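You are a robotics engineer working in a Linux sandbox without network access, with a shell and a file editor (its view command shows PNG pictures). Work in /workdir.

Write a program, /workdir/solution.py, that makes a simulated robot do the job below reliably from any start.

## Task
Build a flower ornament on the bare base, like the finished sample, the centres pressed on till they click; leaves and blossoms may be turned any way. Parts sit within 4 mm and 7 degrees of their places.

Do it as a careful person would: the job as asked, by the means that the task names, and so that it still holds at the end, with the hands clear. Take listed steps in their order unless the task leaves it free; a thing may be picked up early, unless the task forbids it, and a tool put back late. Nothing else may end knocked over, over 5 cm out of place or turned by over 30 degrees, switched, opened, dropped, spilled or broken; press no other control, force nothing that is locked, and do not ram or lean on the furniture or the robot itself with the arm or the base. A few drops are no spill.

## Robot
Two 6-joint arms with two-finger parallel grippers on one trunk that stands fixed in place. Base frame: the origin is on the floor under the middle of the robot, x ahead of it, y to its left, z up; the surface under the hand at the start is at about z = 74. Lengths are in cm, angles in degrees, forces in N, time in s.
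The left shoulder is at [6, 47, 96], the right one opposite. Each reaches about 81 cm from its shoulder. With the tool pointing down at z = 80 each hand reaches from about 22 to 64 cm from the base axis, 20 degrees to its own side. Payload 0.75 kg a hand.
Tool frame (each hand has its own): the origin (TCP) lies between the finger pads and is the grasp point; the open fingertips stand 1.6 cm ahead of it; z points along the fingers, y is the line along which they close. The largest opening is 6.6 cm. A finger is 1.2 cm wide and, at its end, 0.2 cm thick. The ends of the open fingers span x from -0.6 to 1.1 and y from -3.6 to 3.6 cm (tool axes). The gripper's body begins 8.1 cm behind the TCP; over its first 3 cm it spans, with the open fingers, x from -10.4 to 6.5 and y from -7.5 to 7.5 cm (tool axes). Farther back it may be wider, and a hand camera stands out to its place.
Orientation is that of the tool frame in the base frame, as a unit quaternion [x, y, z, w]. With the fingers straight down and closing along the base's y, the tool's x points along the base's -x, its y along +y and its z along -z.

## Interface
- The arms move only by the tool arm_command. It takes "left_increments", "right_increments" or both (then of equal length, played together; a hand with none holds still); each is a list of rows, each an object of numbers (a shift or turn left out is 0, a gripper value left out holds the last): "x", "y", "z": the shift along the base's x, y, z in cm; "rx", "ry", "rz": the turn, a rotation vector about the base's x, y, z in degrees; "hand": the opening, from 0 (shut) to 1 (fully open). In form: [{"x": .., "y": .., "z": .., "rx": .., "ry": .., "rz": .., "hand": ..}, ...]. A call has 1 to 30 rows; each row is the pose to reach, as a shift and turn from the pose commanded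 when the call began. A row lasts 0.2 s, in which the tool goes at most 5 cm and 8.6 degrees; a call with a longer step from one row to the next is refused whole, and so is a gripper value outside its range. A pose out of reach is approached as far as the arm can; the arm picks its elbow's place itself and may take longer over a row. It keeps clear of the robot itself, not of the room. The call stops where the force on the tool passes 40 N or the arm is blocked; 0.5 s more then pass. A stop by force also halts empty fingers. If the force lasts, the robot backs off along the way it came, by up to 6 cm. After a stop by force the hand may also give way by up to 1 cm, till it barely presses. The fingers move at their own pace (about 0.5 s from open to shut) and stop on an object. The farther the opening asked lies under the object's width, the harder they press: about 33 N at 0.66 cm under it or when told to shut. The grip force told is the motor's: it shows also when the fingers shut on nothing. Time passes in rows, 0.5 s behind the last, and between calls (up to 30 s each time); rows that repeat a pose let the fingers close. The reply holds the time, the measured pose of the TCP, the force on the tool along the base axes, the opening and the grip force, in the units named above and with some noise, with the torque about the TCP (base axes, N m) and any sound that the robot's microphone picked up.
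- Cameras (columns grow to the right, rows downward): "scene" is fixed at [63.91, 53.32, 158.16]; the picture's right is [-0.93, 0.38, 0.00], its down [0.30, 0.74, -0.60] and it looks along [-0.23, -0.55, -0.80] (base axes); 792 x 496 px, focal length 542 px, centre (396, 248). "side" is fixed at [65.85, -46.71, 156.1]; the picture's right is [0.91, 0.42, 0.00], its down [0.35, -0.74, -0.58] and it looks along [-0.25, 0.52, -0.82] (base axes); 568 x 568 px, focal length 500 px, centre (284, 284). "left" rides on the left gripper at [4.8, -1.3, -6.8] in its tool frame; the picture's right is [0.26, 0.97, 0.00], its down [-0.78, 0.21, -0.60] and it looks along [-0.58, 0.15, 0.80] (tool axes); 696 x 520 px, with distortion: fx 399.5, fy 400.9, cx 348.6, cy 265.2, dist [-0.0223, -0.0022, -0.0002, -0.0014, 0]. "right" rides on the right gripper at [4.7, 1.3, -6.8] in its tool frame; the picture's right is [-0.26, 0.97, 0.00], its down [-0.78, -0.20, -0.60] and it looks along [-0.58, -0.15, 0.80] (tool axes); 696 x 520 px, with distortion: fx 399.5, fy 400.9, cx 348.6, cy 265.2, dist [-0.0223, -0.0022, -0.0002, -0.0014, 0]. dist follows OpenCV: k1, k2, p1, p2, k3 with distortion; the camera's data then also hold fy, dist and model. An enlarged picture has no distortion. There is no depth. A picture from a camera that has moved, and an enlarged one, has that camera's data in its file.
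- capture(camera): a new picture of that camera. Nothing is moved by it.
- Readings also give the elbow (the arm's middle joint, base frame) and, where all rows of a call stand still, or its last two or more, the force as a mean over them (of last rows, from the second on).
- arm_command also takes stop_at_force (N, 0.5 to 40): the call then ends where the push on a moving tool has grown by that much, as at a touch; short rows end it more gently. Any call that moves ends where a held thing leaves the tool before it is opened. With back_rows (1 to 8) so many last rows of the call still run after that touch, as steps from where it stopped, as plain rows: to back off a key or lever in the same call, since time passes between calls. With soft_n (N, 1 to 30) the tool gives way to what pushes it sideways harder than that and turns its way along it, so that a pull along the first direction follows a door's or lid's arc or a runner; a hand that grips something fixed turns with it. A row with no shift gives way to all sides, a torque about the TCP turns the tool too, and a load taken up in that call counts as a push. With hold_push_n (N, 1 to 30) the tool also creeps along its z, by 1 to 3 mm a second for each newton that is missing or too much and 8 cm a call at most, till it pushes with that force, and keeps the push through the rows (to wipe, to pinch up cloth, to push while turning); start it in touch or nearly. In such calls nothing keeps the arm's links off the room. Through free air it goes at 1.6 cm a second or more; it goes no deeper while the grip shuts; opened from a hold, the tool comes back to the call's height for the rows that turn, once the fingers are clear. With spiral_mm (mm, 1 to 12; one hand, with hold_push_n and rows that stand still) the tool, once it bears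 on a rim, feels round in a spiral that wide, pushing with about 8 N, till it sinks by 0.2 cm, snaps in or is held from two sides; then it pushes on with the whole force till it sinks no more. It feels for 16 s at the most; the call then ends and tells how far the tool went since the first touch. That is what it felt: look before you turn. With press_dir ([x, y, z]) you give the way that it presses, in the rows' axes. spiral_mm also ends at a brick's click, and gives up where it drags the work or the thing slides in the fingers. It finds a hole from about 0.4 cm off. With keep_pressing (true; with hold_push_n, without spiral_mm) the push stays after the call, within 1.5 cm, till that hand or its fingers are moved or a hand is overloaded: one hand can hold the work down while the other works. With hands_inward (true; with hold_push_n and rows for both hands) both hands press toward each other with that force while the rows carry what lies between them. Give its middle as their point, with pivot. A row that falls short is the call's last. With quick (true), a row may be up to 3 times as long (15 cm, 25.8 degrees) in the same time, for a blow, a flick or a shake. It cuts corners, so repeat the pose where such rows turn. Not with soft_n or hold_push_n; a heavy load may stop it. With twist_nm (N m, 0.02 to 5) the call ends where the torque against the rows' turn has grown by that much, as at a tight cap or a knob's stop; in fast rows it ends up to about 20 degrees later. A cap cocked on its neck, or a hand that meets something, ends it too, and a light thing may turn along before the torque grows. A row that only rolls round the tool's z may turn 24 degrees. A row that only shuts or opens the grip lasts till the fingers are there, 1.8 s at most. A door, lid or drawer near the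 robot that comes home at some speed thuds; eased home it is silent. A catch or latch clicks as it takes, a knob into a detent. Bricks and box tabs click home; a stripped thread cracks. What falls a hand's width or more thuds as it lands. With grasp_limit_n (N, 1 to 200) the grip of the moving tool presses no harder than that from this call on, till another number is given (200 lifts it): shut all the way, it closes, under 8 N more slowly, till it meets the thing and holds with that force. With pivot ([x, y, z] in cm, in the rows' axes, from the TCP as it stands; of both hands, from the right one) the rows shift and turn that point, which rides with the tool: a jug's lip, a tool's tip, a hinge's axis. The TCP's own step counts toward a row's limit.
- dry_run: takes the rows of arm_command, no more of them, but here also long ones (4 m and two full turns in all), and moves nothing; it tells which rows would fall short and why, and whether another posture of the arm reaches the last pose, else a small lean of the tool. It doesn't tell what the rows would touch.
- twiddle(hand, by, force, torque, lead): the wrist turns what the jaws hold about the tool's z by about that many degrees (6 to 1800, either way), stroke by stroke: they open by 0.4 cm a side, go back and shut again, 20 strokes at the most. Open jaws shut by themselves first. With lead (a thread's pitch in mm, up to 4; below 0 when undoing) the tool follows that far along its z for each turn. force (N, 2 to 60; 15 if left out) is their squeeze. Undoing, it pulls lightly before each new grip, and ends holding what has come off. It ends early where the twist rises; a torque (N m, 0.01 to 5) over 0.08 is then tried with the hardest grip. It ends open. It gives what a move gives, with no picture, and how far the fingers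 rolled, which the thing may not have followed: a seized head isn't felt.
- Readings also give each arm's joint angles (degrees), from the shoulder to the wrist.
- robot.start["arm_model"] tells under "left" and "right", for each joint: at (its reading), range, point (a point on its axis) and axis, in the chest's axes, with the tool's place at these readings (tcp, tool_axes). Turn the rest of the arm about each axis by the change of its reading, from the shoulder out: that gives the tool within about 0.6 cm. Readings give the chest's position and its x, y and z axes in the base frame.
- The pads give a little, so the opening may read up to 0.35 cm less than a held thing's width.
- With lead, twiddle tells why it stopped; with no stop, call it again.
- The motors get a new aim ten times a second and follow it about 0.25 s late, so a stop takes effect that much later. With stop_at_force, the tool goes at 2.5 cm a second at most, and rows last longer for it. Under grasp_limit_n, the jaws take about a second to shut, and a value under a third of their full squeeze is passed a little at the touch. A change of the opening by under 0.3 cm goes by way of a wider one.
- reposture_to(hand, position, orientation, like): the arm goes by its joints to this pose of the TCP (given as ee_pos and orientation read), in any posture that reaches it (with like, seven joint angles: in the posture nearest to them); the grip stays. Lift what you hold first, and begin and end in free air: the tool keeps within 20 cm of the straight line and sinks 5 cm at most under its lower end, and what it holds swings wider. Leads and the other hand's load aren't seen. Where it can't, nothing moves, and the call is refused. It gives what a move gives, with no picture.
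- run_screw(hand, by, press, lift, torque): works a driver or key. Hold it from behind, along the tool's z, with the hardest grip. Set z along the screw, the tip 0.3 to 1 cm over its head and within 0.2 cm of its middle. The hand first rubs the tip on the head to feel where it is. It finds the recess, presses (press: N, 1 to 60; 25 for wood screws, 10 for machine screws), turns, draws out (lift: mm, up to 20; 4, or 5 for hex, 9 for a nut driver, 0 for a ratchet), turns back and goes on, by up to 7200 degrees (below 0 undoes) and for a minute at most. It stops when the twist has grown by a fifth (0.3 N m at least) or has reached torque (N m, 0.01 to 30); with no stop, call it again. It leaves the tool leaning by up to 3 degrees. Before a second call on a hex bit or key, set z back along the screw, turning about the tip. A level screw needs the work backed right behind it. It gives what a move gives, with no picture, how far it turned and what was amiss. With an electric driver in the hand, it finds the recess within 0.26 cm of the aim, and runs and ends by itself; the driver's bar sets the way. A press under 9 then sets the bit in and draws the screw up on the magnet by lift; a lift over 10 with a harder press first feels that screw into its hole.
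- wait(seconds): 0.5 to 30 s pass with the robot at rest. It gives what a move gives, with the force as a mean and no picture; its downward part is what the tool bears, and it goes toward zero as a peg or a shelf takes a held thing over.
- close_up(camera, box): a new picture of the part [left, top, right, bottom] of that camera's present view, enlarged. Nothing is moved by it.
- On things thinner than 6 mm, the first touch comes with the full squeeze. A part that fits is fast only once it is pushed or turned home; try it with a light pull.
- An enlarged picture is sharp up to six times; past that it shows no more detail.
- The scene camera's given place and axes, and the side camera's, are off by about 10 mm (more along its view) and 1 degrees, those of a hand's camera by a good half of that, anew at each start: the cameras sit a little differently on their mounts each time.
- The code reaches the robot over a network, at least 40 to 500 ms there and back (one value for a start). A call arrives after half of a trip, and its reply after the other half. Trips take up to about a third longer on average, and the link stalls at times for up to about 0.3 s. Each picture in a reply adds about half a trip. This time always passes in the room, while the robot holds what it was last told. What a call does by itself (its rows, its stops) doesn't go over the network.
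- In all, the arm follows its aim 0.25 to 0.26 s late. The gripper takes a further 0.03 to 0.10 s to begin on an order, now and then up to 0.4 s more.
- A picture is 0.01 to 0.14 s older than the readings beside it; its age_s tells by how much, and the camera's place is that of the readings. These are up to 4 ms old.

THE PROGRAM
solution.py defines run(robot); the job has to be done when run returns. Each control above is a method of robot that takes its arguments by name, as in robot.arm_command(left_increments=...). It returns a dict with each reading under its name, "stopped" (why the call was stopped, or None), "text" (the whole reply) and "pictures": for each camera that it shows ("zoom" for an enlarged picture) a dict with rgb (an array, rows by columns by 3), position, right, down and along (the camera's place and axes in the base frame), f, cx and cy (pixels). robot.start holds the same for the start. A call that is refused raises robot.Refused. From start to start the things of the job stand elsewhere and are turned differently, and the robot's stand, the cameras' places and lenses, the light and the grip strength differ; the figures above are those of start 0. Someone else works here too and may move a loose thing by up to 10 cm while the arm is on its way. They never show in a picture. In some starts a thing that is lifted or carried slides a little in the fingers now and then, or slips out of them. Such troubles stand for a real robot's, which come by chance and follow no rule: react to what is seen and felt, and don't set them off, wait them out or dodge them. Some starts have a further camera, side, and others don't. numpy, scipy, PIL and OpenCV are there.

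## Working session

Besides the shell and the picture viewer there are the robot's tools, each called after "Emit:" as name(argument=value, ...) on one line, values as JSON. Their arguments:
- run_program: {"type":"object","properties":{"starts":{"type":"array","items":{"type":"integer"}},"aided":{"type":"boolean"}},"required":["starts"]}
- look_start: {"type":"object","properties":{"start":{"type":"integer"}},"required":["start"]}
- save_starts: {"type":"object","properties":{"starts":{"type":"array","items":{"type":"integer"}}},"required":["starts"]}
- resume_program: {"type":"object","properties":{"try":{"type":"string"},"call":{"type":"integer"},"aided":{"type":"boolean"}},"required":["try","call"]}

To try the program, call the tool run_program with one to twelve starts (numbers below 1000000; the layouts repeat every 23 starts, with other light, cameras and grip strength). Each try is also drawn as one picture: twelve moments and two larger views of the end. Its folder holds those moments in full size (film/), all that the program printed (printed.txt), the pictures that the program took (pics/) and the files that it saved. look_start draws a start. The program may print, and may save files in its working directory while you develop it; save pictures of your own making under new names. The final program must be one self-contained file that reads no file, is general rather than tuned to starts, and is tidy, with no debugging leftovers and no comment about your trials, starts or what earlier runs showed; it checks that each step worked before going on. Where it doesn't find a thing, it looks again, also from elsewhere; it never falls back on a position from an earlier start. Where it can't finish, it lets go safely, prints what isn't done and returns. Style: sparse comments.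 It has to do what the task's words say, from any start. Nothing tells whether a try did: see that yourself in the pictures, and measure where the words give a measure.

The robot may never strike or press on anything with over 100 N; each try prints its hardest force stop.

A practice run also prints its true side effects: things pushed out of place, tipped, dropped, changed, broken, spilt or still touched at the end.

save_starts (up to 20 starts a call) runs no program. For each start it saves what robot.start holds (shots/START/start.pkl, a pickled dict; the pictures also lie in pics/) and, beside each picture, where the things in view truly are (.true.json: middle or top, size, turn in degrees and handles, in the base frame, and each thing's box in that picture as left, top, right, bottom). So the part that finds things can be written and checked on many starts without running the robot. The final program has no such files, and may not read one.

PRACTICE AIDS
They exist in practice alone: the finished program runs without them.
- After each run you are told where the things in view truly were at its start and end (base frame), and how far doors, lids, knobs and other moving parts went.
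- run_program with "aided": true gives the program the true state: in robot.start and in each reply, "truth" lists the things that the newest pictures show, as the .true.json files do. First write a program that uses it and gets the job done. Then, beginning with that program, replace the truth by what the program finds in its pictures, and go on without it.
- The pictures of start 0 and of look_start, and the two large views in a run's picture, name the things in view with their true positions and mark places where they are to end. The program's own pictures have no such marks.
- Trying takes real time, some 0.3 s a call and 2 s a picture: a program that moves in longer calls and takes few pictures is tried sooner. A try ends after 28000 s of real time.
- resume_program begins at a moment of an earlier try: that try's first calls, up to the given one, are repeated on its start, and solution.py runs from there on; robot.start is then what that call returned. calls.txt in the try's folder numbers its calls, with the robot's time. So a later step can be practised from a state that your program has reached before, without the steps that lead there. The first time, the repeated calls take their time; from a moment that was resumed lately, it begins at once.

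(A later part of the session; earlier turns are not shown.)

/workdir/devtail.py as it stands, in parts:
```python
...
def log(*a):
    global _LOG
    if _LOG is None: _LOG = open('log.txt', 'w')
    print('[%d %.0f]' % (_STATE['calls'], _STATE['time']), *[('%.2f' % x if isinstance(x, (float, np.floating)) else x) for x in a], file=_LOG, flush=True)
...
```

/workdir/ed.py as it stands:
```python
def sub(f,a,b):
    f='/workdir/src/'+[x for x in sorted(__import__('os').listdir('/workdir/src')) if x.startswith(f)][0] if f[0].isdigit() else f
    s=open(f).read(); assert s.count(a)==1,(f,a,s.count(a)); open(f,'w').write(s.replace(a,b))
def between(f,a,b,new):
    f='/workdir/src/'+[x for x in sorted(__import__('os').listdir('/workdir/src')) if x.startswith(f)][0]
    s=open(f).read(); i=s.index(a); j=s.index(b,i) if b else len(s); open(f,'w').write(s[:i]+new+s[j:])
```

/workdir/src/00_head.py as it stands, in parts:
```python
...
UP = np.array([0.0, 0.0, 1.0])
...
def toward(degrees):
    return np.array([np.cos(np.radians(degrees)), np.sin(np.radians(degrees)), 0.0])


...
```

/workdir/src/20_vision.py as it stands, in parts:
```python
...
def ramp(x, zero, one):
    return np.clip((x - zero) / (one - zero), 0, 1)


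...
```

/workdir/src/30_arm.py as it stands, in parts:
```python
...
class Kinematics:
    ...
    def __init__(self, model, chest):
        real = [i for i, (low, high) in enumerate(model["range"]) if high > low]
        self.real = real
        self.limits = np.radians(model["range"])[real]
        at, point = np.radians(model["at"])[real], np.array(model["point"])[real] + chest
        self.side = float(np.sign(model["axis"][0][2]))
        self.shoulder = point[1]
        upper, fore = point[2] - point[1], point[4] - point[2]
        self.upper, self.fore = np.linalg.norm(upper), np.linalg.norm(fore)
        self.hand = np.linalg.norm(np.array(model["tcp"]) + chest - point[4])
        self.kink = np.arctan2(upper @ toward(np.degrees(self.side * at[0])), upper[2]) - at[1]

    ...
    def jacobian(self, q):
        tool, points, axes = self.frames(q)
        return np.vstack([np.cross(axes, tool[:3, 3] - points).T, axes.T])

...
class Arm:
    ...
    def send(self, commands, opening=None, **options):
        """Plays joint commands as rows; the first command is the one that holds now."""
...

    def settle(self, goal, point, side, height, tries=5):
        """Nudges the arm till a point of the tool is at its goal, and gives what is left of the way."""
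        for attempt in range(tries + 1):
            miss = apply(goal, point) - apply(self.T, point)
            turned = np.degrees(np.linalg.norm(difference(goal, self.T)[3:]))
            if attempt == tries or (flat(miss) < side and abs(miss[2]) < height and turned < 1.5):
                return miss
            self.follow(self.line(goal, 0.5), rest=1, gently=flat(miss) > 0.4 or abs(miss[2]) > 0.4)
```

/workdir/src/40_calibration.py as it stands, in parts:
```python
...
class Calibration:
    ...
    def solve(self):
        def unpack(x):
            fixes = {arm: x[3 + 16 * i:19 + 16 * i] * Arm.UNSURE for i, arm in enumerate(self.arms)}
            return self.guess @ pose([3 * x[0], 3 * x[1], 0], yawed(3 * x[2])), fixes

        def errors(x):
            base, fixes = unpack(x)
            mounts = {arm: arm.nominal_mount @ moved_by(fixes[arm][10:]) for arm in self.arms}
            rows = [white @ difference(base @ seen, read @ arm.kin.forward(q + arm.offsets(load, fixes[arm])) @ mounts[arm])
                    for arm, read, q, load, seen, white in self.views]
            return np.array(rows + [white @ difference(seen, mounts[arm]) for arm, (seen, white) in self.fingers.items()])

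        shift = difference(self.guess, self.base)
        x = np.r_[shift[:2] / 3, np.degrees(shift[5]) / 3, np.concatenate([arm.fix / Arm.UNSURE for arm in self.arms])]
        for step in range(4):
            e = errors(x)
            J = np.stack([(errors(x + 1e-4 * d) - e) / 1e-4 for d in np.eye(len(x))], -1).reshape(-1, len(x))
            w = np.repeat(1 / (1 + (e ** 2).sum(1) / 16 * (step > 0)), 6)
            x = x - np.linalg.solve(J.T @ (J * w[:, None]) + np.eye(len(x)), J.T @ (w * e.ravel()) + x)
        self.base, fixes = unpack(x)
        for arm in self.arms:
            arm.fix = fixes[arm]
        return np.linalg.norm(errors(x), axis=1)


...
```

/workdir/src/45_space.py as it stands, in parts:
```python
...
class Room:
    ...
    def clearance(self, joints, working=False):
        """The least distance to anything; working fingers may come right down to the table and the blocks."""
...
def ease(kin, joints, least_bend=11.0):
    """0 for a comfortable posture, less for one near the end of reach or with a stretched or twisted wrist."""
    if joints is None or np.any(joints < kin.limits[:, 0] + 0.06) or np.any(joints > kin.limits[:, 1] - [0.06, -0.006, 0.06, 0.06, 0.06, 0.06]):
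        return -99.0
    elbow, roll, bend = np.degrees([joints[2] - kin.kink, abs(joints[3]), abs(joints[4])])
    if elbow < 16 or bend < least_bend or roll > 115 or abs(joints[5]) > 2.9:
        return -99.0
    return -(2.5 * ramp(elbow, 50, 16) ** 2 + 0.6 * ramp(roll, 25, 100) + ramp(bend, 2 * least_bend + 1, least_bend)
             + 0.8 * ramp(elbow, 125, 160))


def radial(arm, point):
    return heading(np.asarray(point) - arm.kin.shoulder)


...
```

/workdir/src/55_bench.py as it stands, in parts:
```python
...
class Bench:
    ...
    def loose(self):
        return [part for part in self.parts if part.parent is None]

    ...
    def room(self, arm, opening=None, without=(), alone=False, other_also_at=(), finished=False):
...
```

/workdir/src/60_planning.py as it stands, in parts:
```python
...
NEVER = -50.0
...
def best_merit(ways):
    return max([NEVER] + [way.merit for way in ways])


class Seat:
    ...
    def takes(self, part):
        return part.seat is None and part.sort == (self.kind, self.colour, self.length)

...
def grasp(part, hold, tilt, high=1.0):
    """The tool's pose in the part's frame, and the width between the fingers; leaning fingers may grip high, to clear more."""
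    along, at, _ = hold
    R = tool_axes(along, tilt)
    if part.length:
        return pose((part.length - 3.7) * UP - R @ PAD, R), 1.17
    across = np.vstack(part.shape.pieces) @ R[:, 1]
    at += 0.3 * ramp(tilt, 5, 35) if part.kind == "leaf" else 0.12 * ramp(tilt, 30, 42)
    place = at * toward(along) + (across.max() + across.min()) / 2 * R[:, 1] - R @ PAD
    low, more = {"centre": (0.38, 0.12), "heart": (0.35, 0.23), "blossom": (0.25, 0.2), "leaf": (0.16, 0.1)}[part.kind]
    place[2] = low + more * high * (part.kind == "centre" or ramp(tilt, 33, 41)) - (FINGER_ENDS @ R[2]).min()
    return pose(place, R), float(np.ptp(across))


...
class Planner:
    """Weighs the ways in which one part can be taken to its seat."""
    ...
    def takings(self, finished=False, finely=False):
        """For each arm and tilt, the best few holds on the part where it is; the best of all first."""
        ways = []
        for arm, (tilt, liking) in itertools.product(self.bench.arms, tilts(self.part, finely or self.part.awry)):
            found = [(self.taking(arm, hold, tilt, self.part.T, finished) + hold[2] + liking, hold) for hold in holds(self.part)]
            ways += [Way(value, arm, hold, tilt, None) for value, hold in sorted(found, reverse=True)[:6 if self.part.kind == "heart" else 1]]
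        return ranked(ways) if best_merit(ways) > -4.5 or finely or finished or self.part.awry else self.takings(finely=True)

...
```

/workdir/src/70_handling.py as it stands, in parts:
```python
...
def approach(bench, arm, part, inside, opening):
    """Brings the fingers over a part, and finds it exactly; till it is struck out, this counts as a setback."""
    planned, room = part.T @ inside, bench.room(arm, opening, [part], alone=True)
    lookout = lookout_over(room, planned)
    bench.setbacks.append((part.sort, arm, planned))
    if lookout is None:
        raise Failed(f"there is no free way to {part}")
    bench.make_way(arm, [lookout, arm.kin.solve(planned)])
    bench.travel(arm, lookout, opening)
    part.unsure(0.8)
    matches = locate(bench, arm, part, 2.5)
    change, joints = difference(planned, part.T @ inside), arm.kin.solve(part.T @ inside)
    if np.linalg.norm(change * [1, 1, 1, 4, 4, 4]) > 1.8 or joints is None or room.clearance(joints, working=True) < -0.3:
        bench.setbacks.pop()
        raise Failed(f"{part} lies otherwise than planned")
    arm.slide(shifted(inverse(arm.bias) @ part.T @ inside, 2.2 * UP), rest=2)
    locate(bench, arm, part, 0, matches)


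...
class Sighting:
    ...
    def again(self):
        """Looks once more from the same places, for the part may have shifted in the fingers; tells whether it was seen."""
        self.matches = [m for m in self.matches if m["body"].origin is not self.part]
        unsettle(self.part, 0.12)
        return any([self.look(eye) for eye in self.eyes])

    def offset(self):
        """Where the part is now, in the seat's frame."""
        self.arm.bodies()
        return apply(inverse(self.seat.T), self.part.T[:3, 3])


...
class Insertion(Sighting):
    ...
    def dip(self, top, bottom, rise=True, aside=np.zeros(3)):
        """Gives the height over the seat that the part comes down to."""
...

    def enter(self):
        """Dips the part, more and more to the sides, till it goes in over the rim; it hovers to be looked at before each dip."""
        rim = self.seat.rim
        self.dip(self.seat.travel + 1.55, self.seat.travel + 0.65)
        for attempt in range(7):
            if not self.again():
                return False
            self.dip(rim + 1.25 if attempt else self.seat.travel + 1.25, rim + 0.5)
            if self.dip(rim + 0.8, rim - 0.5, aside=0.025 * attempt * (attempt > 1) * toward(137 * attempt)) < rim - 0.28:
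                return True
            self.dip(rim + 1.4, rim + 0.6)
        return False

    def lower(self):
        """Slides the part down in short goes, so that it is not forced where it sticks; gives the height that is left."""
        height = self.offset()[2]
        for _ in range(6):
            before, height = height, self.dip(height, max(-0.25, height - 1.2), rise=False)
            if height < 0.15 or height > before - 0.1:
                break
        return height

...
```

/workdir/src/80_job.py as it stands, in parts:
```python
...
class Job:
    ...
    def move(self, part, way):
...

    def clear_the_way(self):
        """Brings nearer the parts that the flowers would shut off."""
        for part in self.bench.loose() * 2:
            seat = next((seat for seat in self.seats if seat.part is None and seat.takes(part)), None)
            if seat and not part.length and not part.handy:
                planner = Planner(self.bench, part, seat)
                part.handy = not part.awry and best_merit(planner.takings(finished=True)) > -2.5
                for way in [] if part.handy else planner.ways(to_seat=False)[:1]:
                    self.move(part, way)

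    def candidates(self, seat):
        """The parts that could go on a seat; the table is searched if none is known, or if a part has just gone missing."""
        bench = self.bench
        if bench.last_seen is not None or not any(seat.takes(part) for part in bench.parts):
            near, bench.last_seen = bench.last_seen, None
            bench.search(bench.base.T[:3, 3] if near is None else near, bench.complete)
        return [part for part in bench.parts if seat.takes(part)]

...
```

```bash
cd /workdir && python3 - <<'E'
from ed import *
# A: inward aim + stirring
sub('30','''    def settle(self, goal, point, side, height, tries=5):''','''    def stir(self, first):
        """Draws a small level circle round the last command, beginning in this direction, and ends a little deeper."""
        now, rates = self.aim, np.linalg.pinv(self.kin.jacobian(self.joints))[:, :3]
        ways = [0.5 * toward(first - 36 * k) for k in range(11)] + [0 * UP, -0.15 * UP, -0.15 * UP]
        self.send([now] + [now + rates @ way for way in ways])

    def settle(self, goal, point, side, height, tries=5):''')
between('70','    def enter(self):','    def lower(self):','''    def enter(self):
        """Dips the part, more and more to the sides, till it goes in over the rim; it hovers to be looked at before each dip."""
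        rim, inward = self.seat.rim, radial(self.arm, self.mouth) + 180
        stiff = self.seat.host is self.bench.base  # a stem on the base's rim, or a heart on its peg, does not slip in by itself
        self.dip(self.seat.travel + 1.55, self.seat.travel + 0.65)
        for attempt in range(7):
            if not self.again():
                return False
            self.dip(rim + 1.25 if attempt else self.seat.travel + 1.25, rim + 0.5)
            aside = 0.025 * attempt * (attempt > 1) * toward(137 * attempt) + 0.1 * stiff * toward(inward)
            if self.dip(rim + 0.8, rim - 0.5, aside=aside) > rim - 0.28 and stiff:
                self.arm.stir(inward)
                log("  stir", self.offset() - rim * UP, self.arm.force)  #D
            if self.offset()[2] < rim - 0.28:
                return True
            self.dip(rim + 1.4, rim + 0.6)
        return False

''')
# B
between('80','    def clear_the_way(self):','    def candidates','''    def clear_the_way(self):
        """Brings nearer the parts that the flowers would shut off."""
        for part in self.bench.loose():
            seat = next((seat for seat in self.seats if seat.part is None and seat.takes(part)), None)
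            for _ in range(5 if seat and not part.length and not part.handy else 0):
                planner = Planner(self.bench, part, seat)
                part.handy = part.handy or (not part.awry and best_merit(planner.takings(finished=True)) > -2.5)
                ways = [] if part.handy else planner.ways(to_seat=False)
                if not ways:
                    break
                self.move(part, ways[0])

''')
# C
sub('30','''        self.limits = np.radians(model["range"])[real]
''','''        self.limits = np.radians(model["range"])[real] + [0.06, -0.06]
        self.limits[1, 1] += 0.066  # the shoulder may go right to its end stop
''')
sub('45','''np.any(joints < kin.limits[:, 0] + 0.06) or np.any(joints > kin.limits[:, 1] - [0.06, -0.006, 0.06, 0.06, 0.06, 0.06]):''','''np.any(joints < kin.limits[:, 0]) or np.any(joints > kin.limits[:, 1]):''')
sub('40','''            arm.fix = fixes[arm]
''','''            arm.kin.limits += (fixes[arm] - arm.fix)[:6, None]
            arm.fix = fixes[arm]
''')
sub('60','''    low, more = {"centre": (0.38, 0.12),''','''    low, more = {"centre": (0.38, 0.12 + 0.22 * ramp(tilt, 41, 45)),''')
sub('70','''> 1.8 or joints is None or room.clearance(joints, working=True) < -0.3:''','''> 1.8 or ease(arm.kin, joints, 8) < NEVER or room.clearance(joints, working=True) < -0.3:''')
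E
grep -n "limits" src/*.py; sed -n 1,368p src/20_vision.py
```

```text
src/30_arm.py:11:        self.limits = np.radians(model["range"])[real] + [0.06, -0.06]
src/30_arm.py:12:        self.limits[1, 1] += 0.066  # the shoulder may go right to its end stop
src/40_calibration.py:46:            arm.kin.limits += (fixes[arm] - arm.fix)[:6, None]
src/45_space.py:156:    if joints is None or np.any(joints < kin.limits[:, 0]) or np.any(joints > kin.limits[:, 1]):


# ---------------------------------------------------------------- outline fitting

def doubt(shift, angle, about=(0, 0, 0)):
    """Covariance of a pose in its own axes, from deviations in cm and in degrees about a point."""
    root = np.diag(np.r_[np.broadcast_to(shift, 3), np.radians(np.broadcast_to(angle, 3))])
    root[:3, 3:] = np.cross(about, root[3:, 3:]).T
    return root @ root.T


def difference(A, B):
    D = inverse(A) @ B
    return np.r_[D[:3, 3], rotvec(D[:3, :3])]


class Body:
    """A frame whose pose relative to its parent is uncertain (with a covariance) or given (without)."""

    def __init__(self, local, covariance=None, parent=None, shape=None, colour=None):
        self.local, self.prior = np.array(local), np.array(local)
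        self.parent, self.shape, self.colour = parent, shape, colour
        self.covariance = self.spread = covariance

    @property
    def origin(self):
        return self

    @property
    def T(self):
        return self.local if self.parent is None else self.parent.T @ self.local

    def chain(self):
        return [self] + (self.parent.chain() if self.parent else [])

    def assume(self, local, covariance):
        self.local, self.prior, self.covariance = np.array(local), np.array(local), covariance


class Twin(Body):
    """A held part as one view saw it: the same place in the hand, wherever the hand has gone since."""
    origin = None
    local = property(lambda self: self.origin.local)
    covariance = property(lambda self: self.origin.covariance)

    def __init__(self, part):
        self.origin, self.parent, self.shape, self.colour = part, part.parent, part.shape, part.colour


class View:
    """An undistorted picture, seen from the body of its camera."""

    def __init__(self, picture, camera, gain, blockers=()):
        self.camera, self.blockers = camera, list(blockers)
        self.f, self.centre = picture["f"], np.array([picture["cx"], picture["cy"]], float)
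        self.picture, self.gain, self.cache = picture, np.float32(gain / 255), {}
        self.size = np.array(picture["rgb"].shape[1::-1])

    def balanced(self, burnt):
        """Without the colour cast, which glare has lost already; burnt: so has each channel that is at its limit."""
        raw = self.picture["rgb"].astype(np.float32)
        glare = np.maximum(ramp(raw.min(2, keepdims=True), 200, 250), burnt * ramp(raw, 246, 254))
        return cv2.GaussianBlur(raw * (self.gain + (self.gain.max() - self.gain) * glare), (0, 0), 0.8)

    @property
    def rgb(self):
        if "rgb" not in self.cache:
            self.cache["rgb"] = self.balanced(False)
        return self.cache["rgb"]

    @property
    def hsv(self):
        """Hue, saturation and value, each for both readings of the burnt channels."""
        if "hsv" not in self.cache:
            self.cache["hsv"] = np.stack([cv2.split(cv2.cvtColor(rgb, cv2.COLOR_RGB2HSV)) for rgb in (self.rgb, self.balanced(True))], 1)
        return self.cache["hsv"]

    @property
    def feature(self):
        """Brightness and two colour contrasts, in which edges are sought."""
        if "feature" not in self.cache:
            r, g, b = cv2.split(np.sqrt(self.rgb + 0.02))
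            self.cache["feature"] = cv2.merge([(r + g + b) / 3, 1.3 * (r - g), 0.9 * (g - b)])
        return self.cache["feature"]

    def project(self, points):
        local = apply(inverse(self.camera.T), points)
        depth = local[..., 2]
        return self.centre + self.f * local[..., :2] / np.maximum(depth, 0.1)[..., None], depth

    def rays(self, uv):
        xy = (np.asarray(uv, float) - self.centre) / self.f
        return np.concatenate([xy, np.ones_like(xy[..., :1])], -1) @ self.camera.T[:3, :3].T

    def on_plane(self, uv, height):
        origin, rays = self.camera.T[:3, 3], self.rays(uv)
        return origin + rays * ((height - origin[2]) / np.minimum(rays[..., 2], -1e-3))[..., None]

    def inside(self, uv, margin=0):
        return np.all((uv >= margin) & (uv <= self.size - 1 - margin), -1)

    def likeness(self, colour):
        """How well each pixel matches a colour, from 0 to 1."""
        if colour not in self.cache:
            h, s, v = self.hsv
            if colour == "white":
                m = ramp(s, 0.34, 0.22) * ramp(v, 0.25, 0.45)
            elif colour == "dark":
                m = ramp(v, 0.9, 0.1)
            elif colour == "glare":
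                m = ramp(self.picture["rgb"].max(2)[None].astype(np.float32), 215, 235)
            else:
                low, high, dull, vivid = COLOURS[colour]
                off = np.abs(wrap(h - (low + high) / 2)) - (high - low) / 2
                m = ramp(off, 8 + 30 * ramp(v, 0.3, 0.15) * (colour == "green"), 0) * ramp(s, dull, vivid) * ramp(s * v, 0.02, 0.05)
            self.cache[colour] = m.max(0).astype(np.float32)
        return self.cache[colour]

    def edges(self, shrink):
        """Edge strength across eight directions, in a picture made smaller."""
        if shrink not in self.cache:
            small = cv2.resize(self.feature, None, fx=1 / shrink, fy=1 / shrink, interpolation=cv2.INTER_AREA)
            gx, gy = (cv2.Sobel(small, cv2.CV_32F, *d) / 4 for d in ((1, 0), (0, 1)))
            total = np.sqrt((gx * gx + gy * gy).sum(2))
            maps = []
            for a in np.arange(8) * np.pi / 8:
                across = np.linalg.norm(gx * np.float32(np.cos(a)) + gy * np.float32(np.sin(a)), axis=2)
                maps.append(cv2.GaussianBlur((across / (total + 1e-6)) ** 6 * total / (total + 0.05), (0, 0), 0.8))
            self.cache[shrink] = np.array(maps)
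        return self.cache[shrink]


def ramp(x, zero, one):
    return np.clip((x - zero) / (one - zero), 0, 1)


def pick_pixels(image, uv):
    uv = uv.astype(np.float32)
    return cv2.remap(image, uv[..., 0], uv[..., 1], cv2.INTER_LINEAR, borderMode=cv2.BORDER_REPLICATE)


class Patch:
    """The picture of one convex piece of a body."""

    def __init__(self, view, points):
        uv, depth = view.project(points)
        front = depth > 0.8
        self.seen = front.sum() > 2
        if not self.seen:
            return
        uv, depth, points = uv[front], depth[front], points[front]
        order = cv2.convexHull(uv.astype(np.float32), returnPoints=False)[:, 0]
        self.uv, self.depth, self.points = uv[order], depth[order], points[order]
        self.side = np.roll(self.uv, -1, 0) - self.uv
        self.length = np.linalg.norm(self.side, axis=1) + 1e-9
        self.normal = np.column_stack([self.side[:, 1], -self.side[:, 0]]) / self.length[:, None]
        self.offset = (self.normal * self.uv).sum(1)
        self.seen = len(order) > 2 and bool(np.all(self.uv.max(0) > -200) and np.all(self.uv.min(0) < view.size + 200))

    def distance(self, uv):
        return (uv @ self.normal.T - self.offset).max(1)

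    def border(self, step):
        ends = np.cumsum(self.length)
        along = np.arange(step / 2, min(ends[-1], 4000 * step), step)
        i = np.searchsorted(ends, along)
        j = (i + 1) % len(ends)
        t = 1 - (ends[i] - along) / self.length[i]
        w = t / self.depth[j] / (t / self.depth[j] + (1 - t) / self.depth[i])
        points = self.points[i] + w[:, None] * (self.points[j] - self.points[i])
        return points, self.uv[i] + t[:, None] * self.side[i], self.normal[i]


def patches(view, body):
    T = body.T
    return [p for p in (Patch(view, apply(T, piece)) for piece in body.shape.pieces) if p.seen]


def hidden(view, body, points):
    """Which of these points lie behind another body."""
    covered, origin = np.zeros(len(points), bool), view.camera.T[:3, 3]
    far = np.linalg.norm(points - origin, axis=1)
    rays = (points - origin) / far[:, None]
    others = [(other.T, other.shape) for other in view.blockers if body is None or other.origin is not body.origin]
    middles = np.reshape([T[:3, :3] @ shape.middle + T[:3, 3] for T, shape in others], (-1, 3)) - origin
    depth = middles @ rays.T
    apart = (middles ** 2).sum(1)[:, None] - depth ** 2 + (depth - np.clip(depth, 0, far)) ** 2
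    close = apart < (np.array([shape.radius for _, shape in others])[:, None] + 0.5) ** 2
    for k in np.flatnonzero(close.any(1)):
        (T, shape), near = others[k], np.flatnonzero(close[k])
        eye, along = apply(inverse(T), origin), rays[near] @ T[:3, :3]
        for faces in shape.faces:
            slope = along @ faces[:, :3].T
            at = (shape.halo - faces[:, :3] @ eye - faces[:, 3]) / np.where(np.abs(slope) < 1e-9, 1e-9, slope)
            enter, leave = np.where(slope < -1e-9, at, 0).max(1), np.where(slope < -1e-9, np.inf, at).min(1)
            covered[near] |= (enter < leave) & (enter < far[near]) & (leave > 1)
    return covered


def outline(view, body, step=5.0, margin=4):
    """Visible border samples of a body: points, pixels, outward normals, and whether they rim a hole."""
    own, T = patches(view, body), body.T
    eye = apply(inverse(T), view.camera.T[:3, 3])
    holes = [Patch(view, apply(T, rim)) for rim in body.shape.holes if unit(eye - rim.mean(0))[2] > 0.12]
    found = [np.zeros((0, 8))]
    for p in own + [h for h in holes if h.seen]:
        is_hole = p not in own
        points, uv, normal = p.border(step / 2 if is_hole else step)
        keep = view.inside(uv, margin) & ((points - T[:3, 3]) @ T[:3, 2] > body.shape.exact_from)
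        for other in own:
            if other is not p and not is_hole:
                keep &= other.distance(uv + normal) > 0
        found.append(np.column_stack([points, uv, normal, np.full(len(uv), is_hole)])[keep])
    found = np.vstack(found)
    found = found[~hidden(view, body, found[:, :3])]
    return found[:, :3], found[:, 3:5], found[:, 5:7], found[:, 7] > 0


def seek_edges(view, body, uv, normal, is_hole, reach):
    """The offset along each normal of the edge that best fits the body's colour, and its quality."""
    stride = max(1.0, reach / 12)
    n = int(np.ceil(reach / stride)) + 3
    s = np.arange(-n, n + 1) * stride
    line = uv[:, None] + s[None, :, None] * normal[:, None]
    feature, like = pick_pixels(view.feature, line), pick_pixels(view.likeness(body.colour), line)
    change = feature[:, 2:] - feature[:, :-2]
    strength = np.linalg.norm(change, axis=2)
    g = strength[:, 2:-2]
    inner, outer = (like[:, :-6] + like[:, 1:-5]) / 2, (like[:, 6:] + like[:, 5:-1]) / 2
    if body.colour == "white":
        fits = (0.25 + 0.75 * inner) * np.where(change[:, 2:-2, 0] < 0, 1.0, 0.6)
    elif body.colour == "dark":
        fits = np.where(change[:, 2:-2, 0] > 0, 1.0, 0.1)
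    else:
        fits = (0.06 + 0.94 * inner) * (1 - 0.7 * outer)
    fits[is_hole] = ((0.3 + 0.7 * outer) * np.where(change[:, 2:-2, 0] > 0, 1.0, 0.3))[is_hole]
    peak = (g >= strength[:, 1:-3]) & (g >= strength[:, 3:-1]) & view.inside(line[:, 3:-3], 2)
    quality = fits * peak * ramp(g, 0.008, 0.04) * (0.6 + 0.4 * ramp(g, 0.04, 0.25))
    best = np.argmax(quality * np.exp(-0.7 * (s[3:-3] / reach) ** 2), 1)
    row = np.arange(len(uv))
    before, at, after = (strength[row, best + k] for k in (1, 2, 3))
    fraction = np.clip(0.5 * (after - before) / np.maximum(2 * at - before - after, 1e-6), -0.5, 0.5)
    return s[best + 3] + fraction * stride, quality[row, best]


def leverage(free, body, points, slope):
    """How the points of a body move along their slopes when each free body moves."""
    J = np.zeros((len(points), 6 * len(free)))
    for b in body.chain():
        if b.origin in free:
            T, k = b.T, 6 * free.index(b.origin)
            J[:, k:k + 6] = np.hstack([slope @ T[:3, :3], np.cross(points - T[:3, 3], slope) @ T[:3, :3]])
    return J


def adjust(matches, steps=3, also=()):
    """Moves the free bodies so that matched points land on their edges; gives them and their joint covariance."""
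    ends = [b for m in matches for b in (m["body"], m["view"].camera)] + list(also)
    free = list(dict.fromkeys(b.origin for end in ends for b in end.chain() if b.covariance is not None))
    for _ in range(steps):
        H, g = np.zeros((6 * len(free),) * 2), np.zeros(6 * len(free))
        for i, b in enumerate(free):
            k, J = slice(6 * i, 6 * i + 6), np.eye(6)
            J[:3, :3] = b.prior[:3, :3].T @ b.local[:3, :3]
            pull = J.T @ np.linalg.inv(b.covariance)
            H[k, k] += pull @ J
            g[k] += pull @ difference(b.prior, b.local)
        for m in matches:
            view, points, normal = m["view"], apply(m["body"].T, m["points"]), m["normal"]
            uv, depth = view.project(points)
            error = ((uv - m["target"]) * normal).sum(1)
            slope = np.column_stack([view.f * normal, -((uv - view.centre) * normal).sum(1)])
            slope = slope @ view.camera.T[:3, :3].T / depth[:, None]
            J = leverage(free, m["body"], points, slope) - leverage(free, view.camera, points, slope)
            w = m["weight"] / (1 + (error / m["scale"]) ** 2) ** 2
            H += J.T @ (J * w[:, None])
            g += J.T @ (w * error)
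        spread = np.linalg.inv(H)
        step = -spread @ g
        for i, b in enumerate(free):
            k = slice(6 * i, 6 * i + 6)
            b.local, b.spread = b.local @ pose(step[k][:3], turn(step[k][3:])), spread[k, k]
    return free, spread


def fit(pairs, slack=(0.4, 0.25, 0.15, 0.08, 0.05), earlier=()):
    """Fits the bodies to their pictures together, and gives the matches; slack is how far each pass seeks, in cm."""
    for far in slack:
        matches = []
        for view, body in pairs:
            points, uv, normal, is_hole = outline(view, body)
            if len(uv) < 4:
                continue
            px = view.f / view.project(points)[1]
            rough = np.where(is_hole, 0.012, body.shape.rough)
            reach = float(np.clip(np.median(px) * max(far, 2 * body.shape.rough), 2.5, 60))
            offset, quality = seek_edges(view, body, uv, normal, is_hole, reach)
            noise = np.hypot(0.5, rough * px)
            share = np.minimum(1, np.where(is_hole, 10.0, 5.0) / (0.6 * px))
            matches.append(dict(view=view, body=body, points=apply(inverse(body.T), points), normal=normal,
                                target=uv + offset[:, None] * normal, weight=quality * share / noise ** 2,
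                                scale=np.maximum(2.2 * noise, 0.9 * far * px)))
        if matches:
            adjust(matches + list(earlier))
    return matches


def agreement(view, body, around=None):
    """The share of the visible outline (or of that around a point) that lies on a fitting edge, and its length in cm."""
    found = outline(view, body, 3.0)
    points, uv, normal, is_hole = found if around is None else (a[np.linalg.norm(found[0] - around, axis=1) < 3.4] for a in found)
    if len(uv) < 6:
        return 0.0, 0.0
    px = view.f / view.project(points)[1]
    near = np.hypot(1.3, 2.2 * body.shape.rough * px)
    offset, quality = seek_edges(view, body, uv, normal, is_hole, max(2.5, 1.5 * float(np.median(near))))
    hit, length = (np.abs(offset) < near) * ramp(quality, 0.08, 0.35), np.where(is_hole, 1.5, 3.0) / px
    if body.colour in COLOURS:
        length *= 1 - 0.6 * (1 - hit) * pick_pixels(view.likeness("glare"), (uv - 2 * normal)[None])[0]
    return float(np.average(hit, weights=length)), float(length.sum())


def silhouette(view, body, shrink=1):
    mask = np.zeros(tuple(np.round(view.size[::-1] / shrink).astype(int)), np.uint8)
    for p in patches(view, body):
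        corners = np.clip((p.uv + 0.5) / shrink - 0.5, -3e4, 3e4)
        cv2.fillConvexPoly(mask, np.round(corners * 16).astype(np.int32), 1, shift=4)
    return mask


def scan(view, body, radius, yaws=(0,)):
    """Seeks the body within radius cm of its place, at these turns, and moves it to the best match."""
    start = body.local.copy()
    px = view.f / max(2.0, np.median(view.project(apply(body.T, body.shape.cloud))[1]))
    shrink = int(np.clip(round(px * body.shape.grain), 1, 12))
    edges = view.edges(shrink)
    height, width = edges.shape[1:]
    like = cv2.resize(view.likeness(body.colour), (width, height), interpolation=cv2.INTER_AREA)
    n = int(min(radius * px / shrink + 2, 90))
    stack = np.pad(np.concatenate([edges, like[None]]), ((0, 0), (n + 4,) * 2, (n + 4,) * 2))
    windows = np.lib.stride_tricks.sliding_window_view(stack, (2 * n + 1, 2 * n + 1), (1, 2))
    dy, dx = np.mgrid[-n:n + 1, -n:n + 1]
    penalty = 0.12 * (dx * dx + dy * dy) / n ** 2
    best = (-1.0, None)
    for yaw in yaws:
        body.local = start @ pose(R=yawed(yaw))
        points, uv, normal, is_hole = outline(view, body, 2.0 * shrink, 0)
        if len(uv) < 8:
            continue
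        bins = np.round(np.arctan2(normal[:, 1], normal[:, 0]) / (np.pi / 8)).astype(int) % 8
        chosen = np.arange(0, len(uv), 1 + len(uv) // 100)
        rim, score = chosen[~is_hole[chosen]], 0.0
        terms = [(rim, 8, -2.0, 0.3)] if body.colour == "white" else [(rim, 8, -2.0, 0.7), (rim, 8, 2.0, -0.45)]
        for i, layer, out, weight in [(chosen, bins[chosen], 0.0, 1.0)] + terms:
            x, y = np.clip(np.round((uv[i] + 0.5) / shrink + 3.5 + out * normal[i]).astype(int), 0, (width + 7, height + 7)).T
            score = score + weight * windows[layer, y, x].sum(0)
        score = score / len(chosen) - penalty
        k = np.unravel_index(np.argmax(score), score.shape)
        if score[k] > best[0]:
            match = dict(view=view, body=body, points=apply(inverse(body.T), points), normal=normal,
                         target=uv + shrink * np.array([dx[k], dy[k]]), scale=1e4,
                         weight=np.full(len(uv), 30.0 / len(uv) / shrink ** 2))
            best = (float(score[k]), yaw, match)
    body.local = start
    if best[1] is not None:
        body.local, body.prior = start @ pose(R=yawed(best[1])), body.prior @ pose(R=yawed(best[1]))
        adjust([best[2]])
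    return best[0]
```

```bash
cd /workdir && grep -E "check base" runs/0[12]*/log.txt | cut -c1-260 | head -30; grep -E "FAILED" runs/02[0-7]*/log.txt | cut -c1-200 | head -80
```

```text
runs/022_start12/log.txt:[109 225] check base [(np.float64(-0.20893219138619656), array([-0., -0.,  0.,  0.,  0., -0.])), (np.float64(-0.2216921047970004), array([-0.01,  0.01,  0.  ,  0.  ,  0.  , -0.  ])), (np.float64(-55.206111004948), array([-7.74, -8.35, 
runs/022_start21/log.txt:[450 904] check base [(np.float64(-0.729410859299378), array([-0.02,  0.  ,  0.  ,  0.  ,  0.  , -0.  ])), (np.float64(0.3297737212829759), array([ 0.04,  0.01,  0.  ,  0.  ,  0.  , -0.  ]))]
runs/023_start20/log.txt:[161 349] check base [(np.float64(-0.024071888069670422), array([-0.,  0.,  0.,  0.,  0., -0.])), (np.float64(0.16002631093098785), array([ 0., -0.,  0.,  0.,  0.,  0.]))]
runs/025_start23/log.txt:[143 318] check base [(np.float64(1.3094389852774668), array([ 0.02, -0.03,  0.  ,  0.  ,  0.  ,  0.  ])), (np.float64(3.5463768749083897), array([ 0.03, -0.06,  0.  ,  0.  ,  0.  ,  0.  ]))]
runs/025_start23/log.txt:[611 1259] check base [(np.float64(0.015994336665528408), array([-0.  , -0.03,  0.  ,  0.  ,  0.  ,  0.  ])), (np.float64(3.020420248796327), array([ 0.02, -0.05,  0.  ,  0.  ,  0.  ,  0.  ]))]
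runs/025_start40/log.txt:[451 1059] check base [(np.float64(0.21127390909960297), array([ 0.02, -0.01,  0.  ,  0.  ,  0.  ,  0.  ])), (np.float64(0.16340812162800944), array([ 0.01, -0.02,  0.  ,  0.  ,  0.  ,  0.  ]))]
runs/025_start44/log.txt:[141 303] check base [(np.float64(38.700370673483036), array([ 6.6 , -4.14,  0.  ,  0.  ,  0.  ,  0.01])), (np.float64(73.52067896770137), array([ 6.63, -4.14,  0.  ,  0.  ,  0.  ,  0.01]))]
runs/027_start27/log.txt:[201 349] check base [(np.float64(49.71175417302585), array([-0.15, -0.34,  0.  ,  0.  ,  0.  ,  0.03])), (np.float64(27.26633351642554), array([-0.14, -0.36,  0.  ,  0.  ,  0.  ,  0.03]))]
runs/027_start27/log.txt:[266 467] check base [(np.float64(0.02846653151640055), array([ 0.,  0.,  0.,  0.,  0., -0.])), (np.float64(0.12304557034818231), array([ 0.03, -0.01,  0.  ,  0.  ,  0.  , -0.  ]))]
runs/020_start1/log.txt:[293 498] FAILED the yellow centre is something else
runs/020_start1/log.txt:[315 523] FAILED the yellow centre is not where it was
runs/020_start1/log.txt:[546 904] FAILED the yellow centre is not where it was
runs/020_start1/log.txt:[556 916] FAILED the yellow centre is not where it was
runs/020_start1/log.txt:[566 928] FAILED the yellow centre is not where it was
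runs/020_start1/log.txt:[576 940] FAILED the yellow centre is not where it was
runs/020_start1/log.txt:[586 952] FAILED the yellow centre is not where it was
runs/020_start1/log.txt:[637 1043] FAILED the green leaf does not sit in the fingers as it should
runs/020_start1/log.txt:[709 1153] FAILED the yellow centre is something else
runs/020_start1/log.txt:[727 1169] FAILED the yellow centre is something else
runs/020_start1/log.txt:[745 1186] FAILED the yellow centre is something else
runs/020_start1/log.txt:[763 1202] FAILED the yellow centre is something else
runs/020_start1/log.txt:[781 1219] FAILED the yellow centre is something else
runs/020_start1/log.txt:[839 1307] FAILED the yellow centre is not where it was
runs/020_start1/log.txt:[849 1319] FAILED the yellow centre is not where it was
runs/020_start1/log.txt:[859 1330] FAILED the yellow centre is not where it was
runs/020_start1/log.txt:[869 1342] FAILED the yellow centre is not where it was
runs/020_start1/log.txt:[878 1354] FAILED the yellow centre is not where it was
runs/020_start1/log.txt:[885 1367] FAILED the yellow centre is not where it was
runs/020_start1/log.txt:[893 1381] FAILED the yellow centre is not where it was
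runs/020_start1/log.txt:[901 1394] FAILED the yellow centre is not where it was
runs/020_start1/log.txt:[909 1408] FAILED the yellow centre is not where it was
runs/020_start1/log.txt:[916 1421] FAILED the yellow centre is not where it was
runs/020_start1/log.txt:[924 1432] FAILED the yellow centre is not where it was
runs/020_start1/log.txt:[931 1443] FAILED the yellow centre is not where it was
runs/020_start1/log.txt:[938 1454] FAILED the yellow centre is not where it was
runs/020_start1/log.txt:[945 1465] FAILED the yellow centre is not where it was
runs/020_start1/log.txt:[952 1476] FAILED the yellow centre is not where it was
runs/020_start1/log.txt:[959 1489] FAILED the yellow centre is not where it was
runs/020_start1/log.txt:[967 1503] FAILED the yellow centre is not where it was
runs/020_start1/log.txt:[975 1517] FAILED the yellow centre is something else
runs/020_start1/log.txt:[1031 1596] FAILED the yellow centre is something else
runs/020_start1/log.txt:[1086 1681] FAILED the yellow centre is something else
runs/020_start10/log.txt:[243 429] FAILED the left arm was stopped: stopped in row 10 (left hand): the held thing left the tool; the commanded pose is now the measured one
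runs/020_start3/log.txt:[320 550] FAILED the green leaf is not where it was
runs/020_start4/log.txt:[85 150] FAILED the orange heart does not sit in the fingers as it should
runs/020_start4/log.txt:[104 191] FAILED the orange heart does not sit in the fingers as it should
runs/020_start4/log.txt:[183 340] FAILED the green leaf is not where it was
runs/020_start4/log.txt:[579 1078] FAILED the green leaf is not in the fingers
runs/020_start4/log.txt:[590 1099] FAILED the green leaf is not in the fingers
runs/020_start6/log.txt:[367 679] FAILED the green leaf is not in the fingers
runs/020_start8/log.txt:[549 994] FAILED the green leaf is not where it was
runs/020_start9/log.txt:[240 367] FAILED the 9.6 cm stem did not go on
runs/020_start9/log.txt:[344 524] FAILED the green leaf is not where it was
runs/020_start9/log.txt:[445 681] FAILED the green leaf is not in the fingers
runs/020_start9/log.txt:[458 716] FAILED the green leaf is not in the fingers
runs/020_start9/log.txt:[479 764] FAILED the 13.6 cm stem is not where it was
runs/022_start11/log.txt:[111 222] FAILED the green leaf is not where it was taken to be
runs/022_start11/log.txt:[530 904] FAILED the 13.6 cm stem is not where it was taken to be
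runs/022_start11/log.txt:[552 954] FAILED the 13.6 cm stem is not where it was taken to be
runs/022_start11/log.txt:[573 1000] FAILED the 13.6 cm stem is not where it was taken to be
runs/022_start11/log.txt:[594 1045] FAILED the 13.6 cm stem is not where it was taken to be
runs/022_start11/log.txt:[615 1091] FAILED the 13.6 cm stem is not where it was taken to be
runs/022_start11/log.txt:[636 1136] FAILED the 13.6 cm stem is not where it was taken to be
runs/022_start11/log.txt:[788 1404] FAILED the 13.6 cm stem is not where it was taken to be
runs/022_start11/log.txt:[809 1449] FAILED the 13.6 cm stem is not where it was taken to be
runs/022_start11/log.txt:[830 1495] FAILED the 13.6 cm stem is not where it was taken to be
runs/022_start11/log.txt:[851 1540] FAILED the 13.6 cm stem is not where it was taken to be
runs/022_start11/log.txt:[872 1585] FAILED the 13.6 cm stem is not where it was taken to be
runs/022_start11/log.txt:[893 1631] FAILED the 13.6 cm stem is not where it was taken to be
runs/022_start11/log.txt:[914 1677] FAILED the 13.6 cm stem is not where it was taken to be
runs/022_start11/log.txt:[935 1722] FAILED the 13.6 cm stem is not where it was taken to be
runs/022_start11/log.txt:[956 1768] FAILED the 13.6 cm stem is not where it was taken to be
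runs/022_start11/log.txt:[977 1813] FAILED the 13.6 cm stem is not where it was taken to be
runs/022_start11/log.txt:[998 1858] FAILED the 13.6 cm stem is not where it was taken to be
runs/022_start11/log.txt:[1019 1904] FAILED the 13.6 cm stem is not where it was taken to be
runs/022_start12/log.txt:[97 202] FAILED the orange heart can't be put on as it is held
runs/022_start12/log.txt:[199 417] FAILED the right arm was stopped: stopped in row 6 (right hand): the held thing left the tool; the commanded pose is now the measured one
runs/022_start12/log.txt:[488 981] FAILED the 13.6 cm stem can't be put on as it is held
runs/022_start12/log.txt:[492 995] FAILED the left arm was stopped: stopped in row 13 (left hand): the force on the tool passed its limit at 43 N (the readings are from after the stop); the commanded 
runs/022_start12/log.txt:[637 1287] FAILED the 15.6 cm stem is not where it was taken to be
runs/022_start13/log.txt:[49 106] FAILED the red heart is not where it was taken to be
runs/022_start14/log.txt:[53 128] FAILED the red heart is not where it was taken to be
runs/022_start15/log.txt:[489 920] FAILED the green leaf is not where it was taken to be
runs/022_start16/log.txt:[58 133] FAILED the right arm was stopped: stopped in row 14 (right hand): the held thing left the tool; the commanded pose is now the measured one
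runs/022_start17/log.txt:[199 426] FAILED the green leaf is not where it was taken to be
runs/022_start18/log.txt:[297 554] FAILED the pink blossom is not in the fingers
runs/022_start20/log.txt:[121 228] FAILED the green leaf did not come to rest between the fingers
runs/022_start20/log.txt:[123 239] FAILED the green leaf lies otherwise than planned
runs/022_start20/log.txt:[146 300] FAILED the left arm was stopped: stopped in row 4 (left hand): the force on the tool passed its limit at 43 N (the readings are from after the stop); the commanded p
```

```bash
cd /workdir && grep -E "FAILED|STEM|check base|  !" runs/027*/log.txt | cut -c1-220; grep -E "FAILED" runs/025*/log.txt | cut -c1-170
```

```text
runs/027_start11/log.txt:[61 109] STEM the 9.6 cm stem right 47 [ 47.8  51.2  61.8 -56.5  47.5  83.7]
runs/027_start11/log.txt:[159 255] STEM the 13.6 cm stem right 82 [ 37.8  40.  104.2  21.6 -50.6 -14.4]
runs/027_start14/log.txt:[59 128] STEM the 11.6 cm stem left 27 [ 34.8  22.1 101.5  15.4  29.2 -27.7]
runs/027_start14/log.txt:[162 335] STEM the 9.6 cm stem left 27 [ 42.8  43.5  67.4  23.   48.5 -52.5]
runs/027_start16/log.txt:[65 122] STEM the 15.6 cm stem left 38 [ 39.   41.1  64.2  17.8  41.  -32.2]
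runs/027_start16/log.txt:[166 313] STEM the 13.6 cm stem left 82 [ 52.4  58.8  61.8  14.3 -23.2 -14.7]
runs/027_start16/log.txt:[307 567] FAILED there is no place to put the 13.6 cm stem down
runs/027_start16/log.txt:    log("FAILED", e); job.recover()
runs/027_start21/log.txt:[60 116] STEM the 11.6 cm stem left 27 [ 34.6  37.   75.2  11.9  40.1 -10.3]
runs/027_start21/log.txt:[196 342] STEM the 15.6 cm stem left 38 [ 36.8  39.3  66.3  24.5  39.8 -29.9]
runs/027_start23/log.txt:[70 146] STEM the 9.6 cm stem left 47 [ 50.8  52.   59.7 -34.   28.3  48.2]
runs/027_start23/log.txt:[150 303] STEM the 11.6 cm stem left 27 [ 34.2  37.8  73.7  14.4  42.3 -24.8]
runs/027_start27/log.txt:[62 117] STEM the 11.6 cm stem left 27 [39.5 36.8 75.8 -4.3 40.5  3.2]
runs/027_start27/log.txt:[201 349] check base [(np.float64(49.71175417302585), array([-0.15, -0.34,  0.  ,  0.  ,  0.  ,  0.03])), (np.float64(27.26633351642554), array([-0.14, -0.36,  0.  ,  0.  ,  0.  ,  0.03]))]
runs/027_start27/log.txt:[215 378] STEM the 13.6 cm stem left 55 [ 53.8  58.1  44.8 -26.4  25.1  28.6]
runs/027_start27/log.txt:[256 450] FAILED out of reach
runs/027_start27/log.txt:[260 460]   ! left None heard: thud 2.57
runs/027_start27/log.txt:[266 467] check base [(np.float64(0.02846653151640055), array([ 0.,  0.,  0.,  0.,  0., -0.])), (np.float64(0.12304557034818231), array([ 0.03, -0.01,  0.  ,  0.  ,  0.  , -0.  ]))]
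runs/027_start32/log.txt:[113 185] STEM the 9.6 cm stem right 38 [ 54.3  47.9  63.3 -43.6  63.2  90.5]
runs/027_start32/log.txt:[353 546] STEM the 11.6 cm stem left 27 [ 42.2  41.5  67.2   3.2  46.2 -10.8]
runs/027_start34/log.txt:[62 129] STEM the 13.6 cm stem right 82 [ 35.1  39.3 104.7  11.  -47.8  -9.2]
runs/027_start34/log.txt:[255 504] STEM the 9.6 cm stem right 72 [ 44.1  45.6  91.3  36.1 -35.9 -27.4]
runs/025_start19/log.txt:[365 771] FAILED the 13.6 cm stem is not in the fingers
runs/025_start23/log.txt:[132 293] FAILED the green leaf can't be put on as it is held
runs/025_start23/log.txt:[559 1158] FAILED in insertion out of reach
runs/025_start23/log.txt:[601 1241] FAILED the 13.6 cm stem did not go on
runs/025_start25/log.txt:[383 684] FAILED the green leaf is not where it was taken to be
runs/025_start30/log.txt:[235 481] FAILED the right arm was stopped: stopped in row 8 (right hand): the held thing left the tool; the commanded pose is now the measured o
runs/025_start30/log.txt:[517 1072] FAILED the green leaf is not where it was taken to be
runs/025_start34/log.txt:[72 177] FAILED the right arm was stopped: stopped in row 7 (right hand): the held thing left the tool; the commanded pose is now the measured on
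runs/025_start34/log.txt:[412 859] FAILED the yellow centre is not in the fingers
runs/025_start34/log.txt:[843 1704] FAILED the right arm was stopped: stopped in row 8 (right hand): the held thing left the tool; the commanded pose is now the measured 
runs/025_start40/log.txt:[297 712] FAILED the green leaf is not where it was taken to be
runs/025_start40/log.txt:[440 1037] FAILED the 13.6 cm stem can't be put on as it is held
runs/025_start43/log.txt:[48 107] FAILED the red heart is not where it was taken to be
runs/025_start43/log.txt:[57 129] FAILED the right arm was stopped: stopped in row 8 (right hand): the held thing left the tool; the commanded pose is now the measured on
runs/025_start43/log.txt:[644 1255] FAILED the left arm was stopped: stopped in row 9 (left hand): the held thing left the tool; the commanded pose is now the measured on
runs/025_start44/log.txt:[97 223] FAILED in insertion the red heart could not be seen against its seat
runs/025_start44/log.txt:[108 242] FAILED in insertion the red heart could not be seen against its seat
runs/025_start44/log.txt:[119 263] FAILED in insertion the red heart could not be seen against its seat
runs/025_start44/log.txt:[129 282] FAILED in insertion the red heart could not be seen against its seat
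runs/025_start44/log.txt:[131 286] FAILED the red heart did not go on
runs/025_start44/log.txt:[594 1226] FAILED the right arm was stopped: stopped in row 13 (right hand): the held thing left the tool; the commanded pose is now the measured
```

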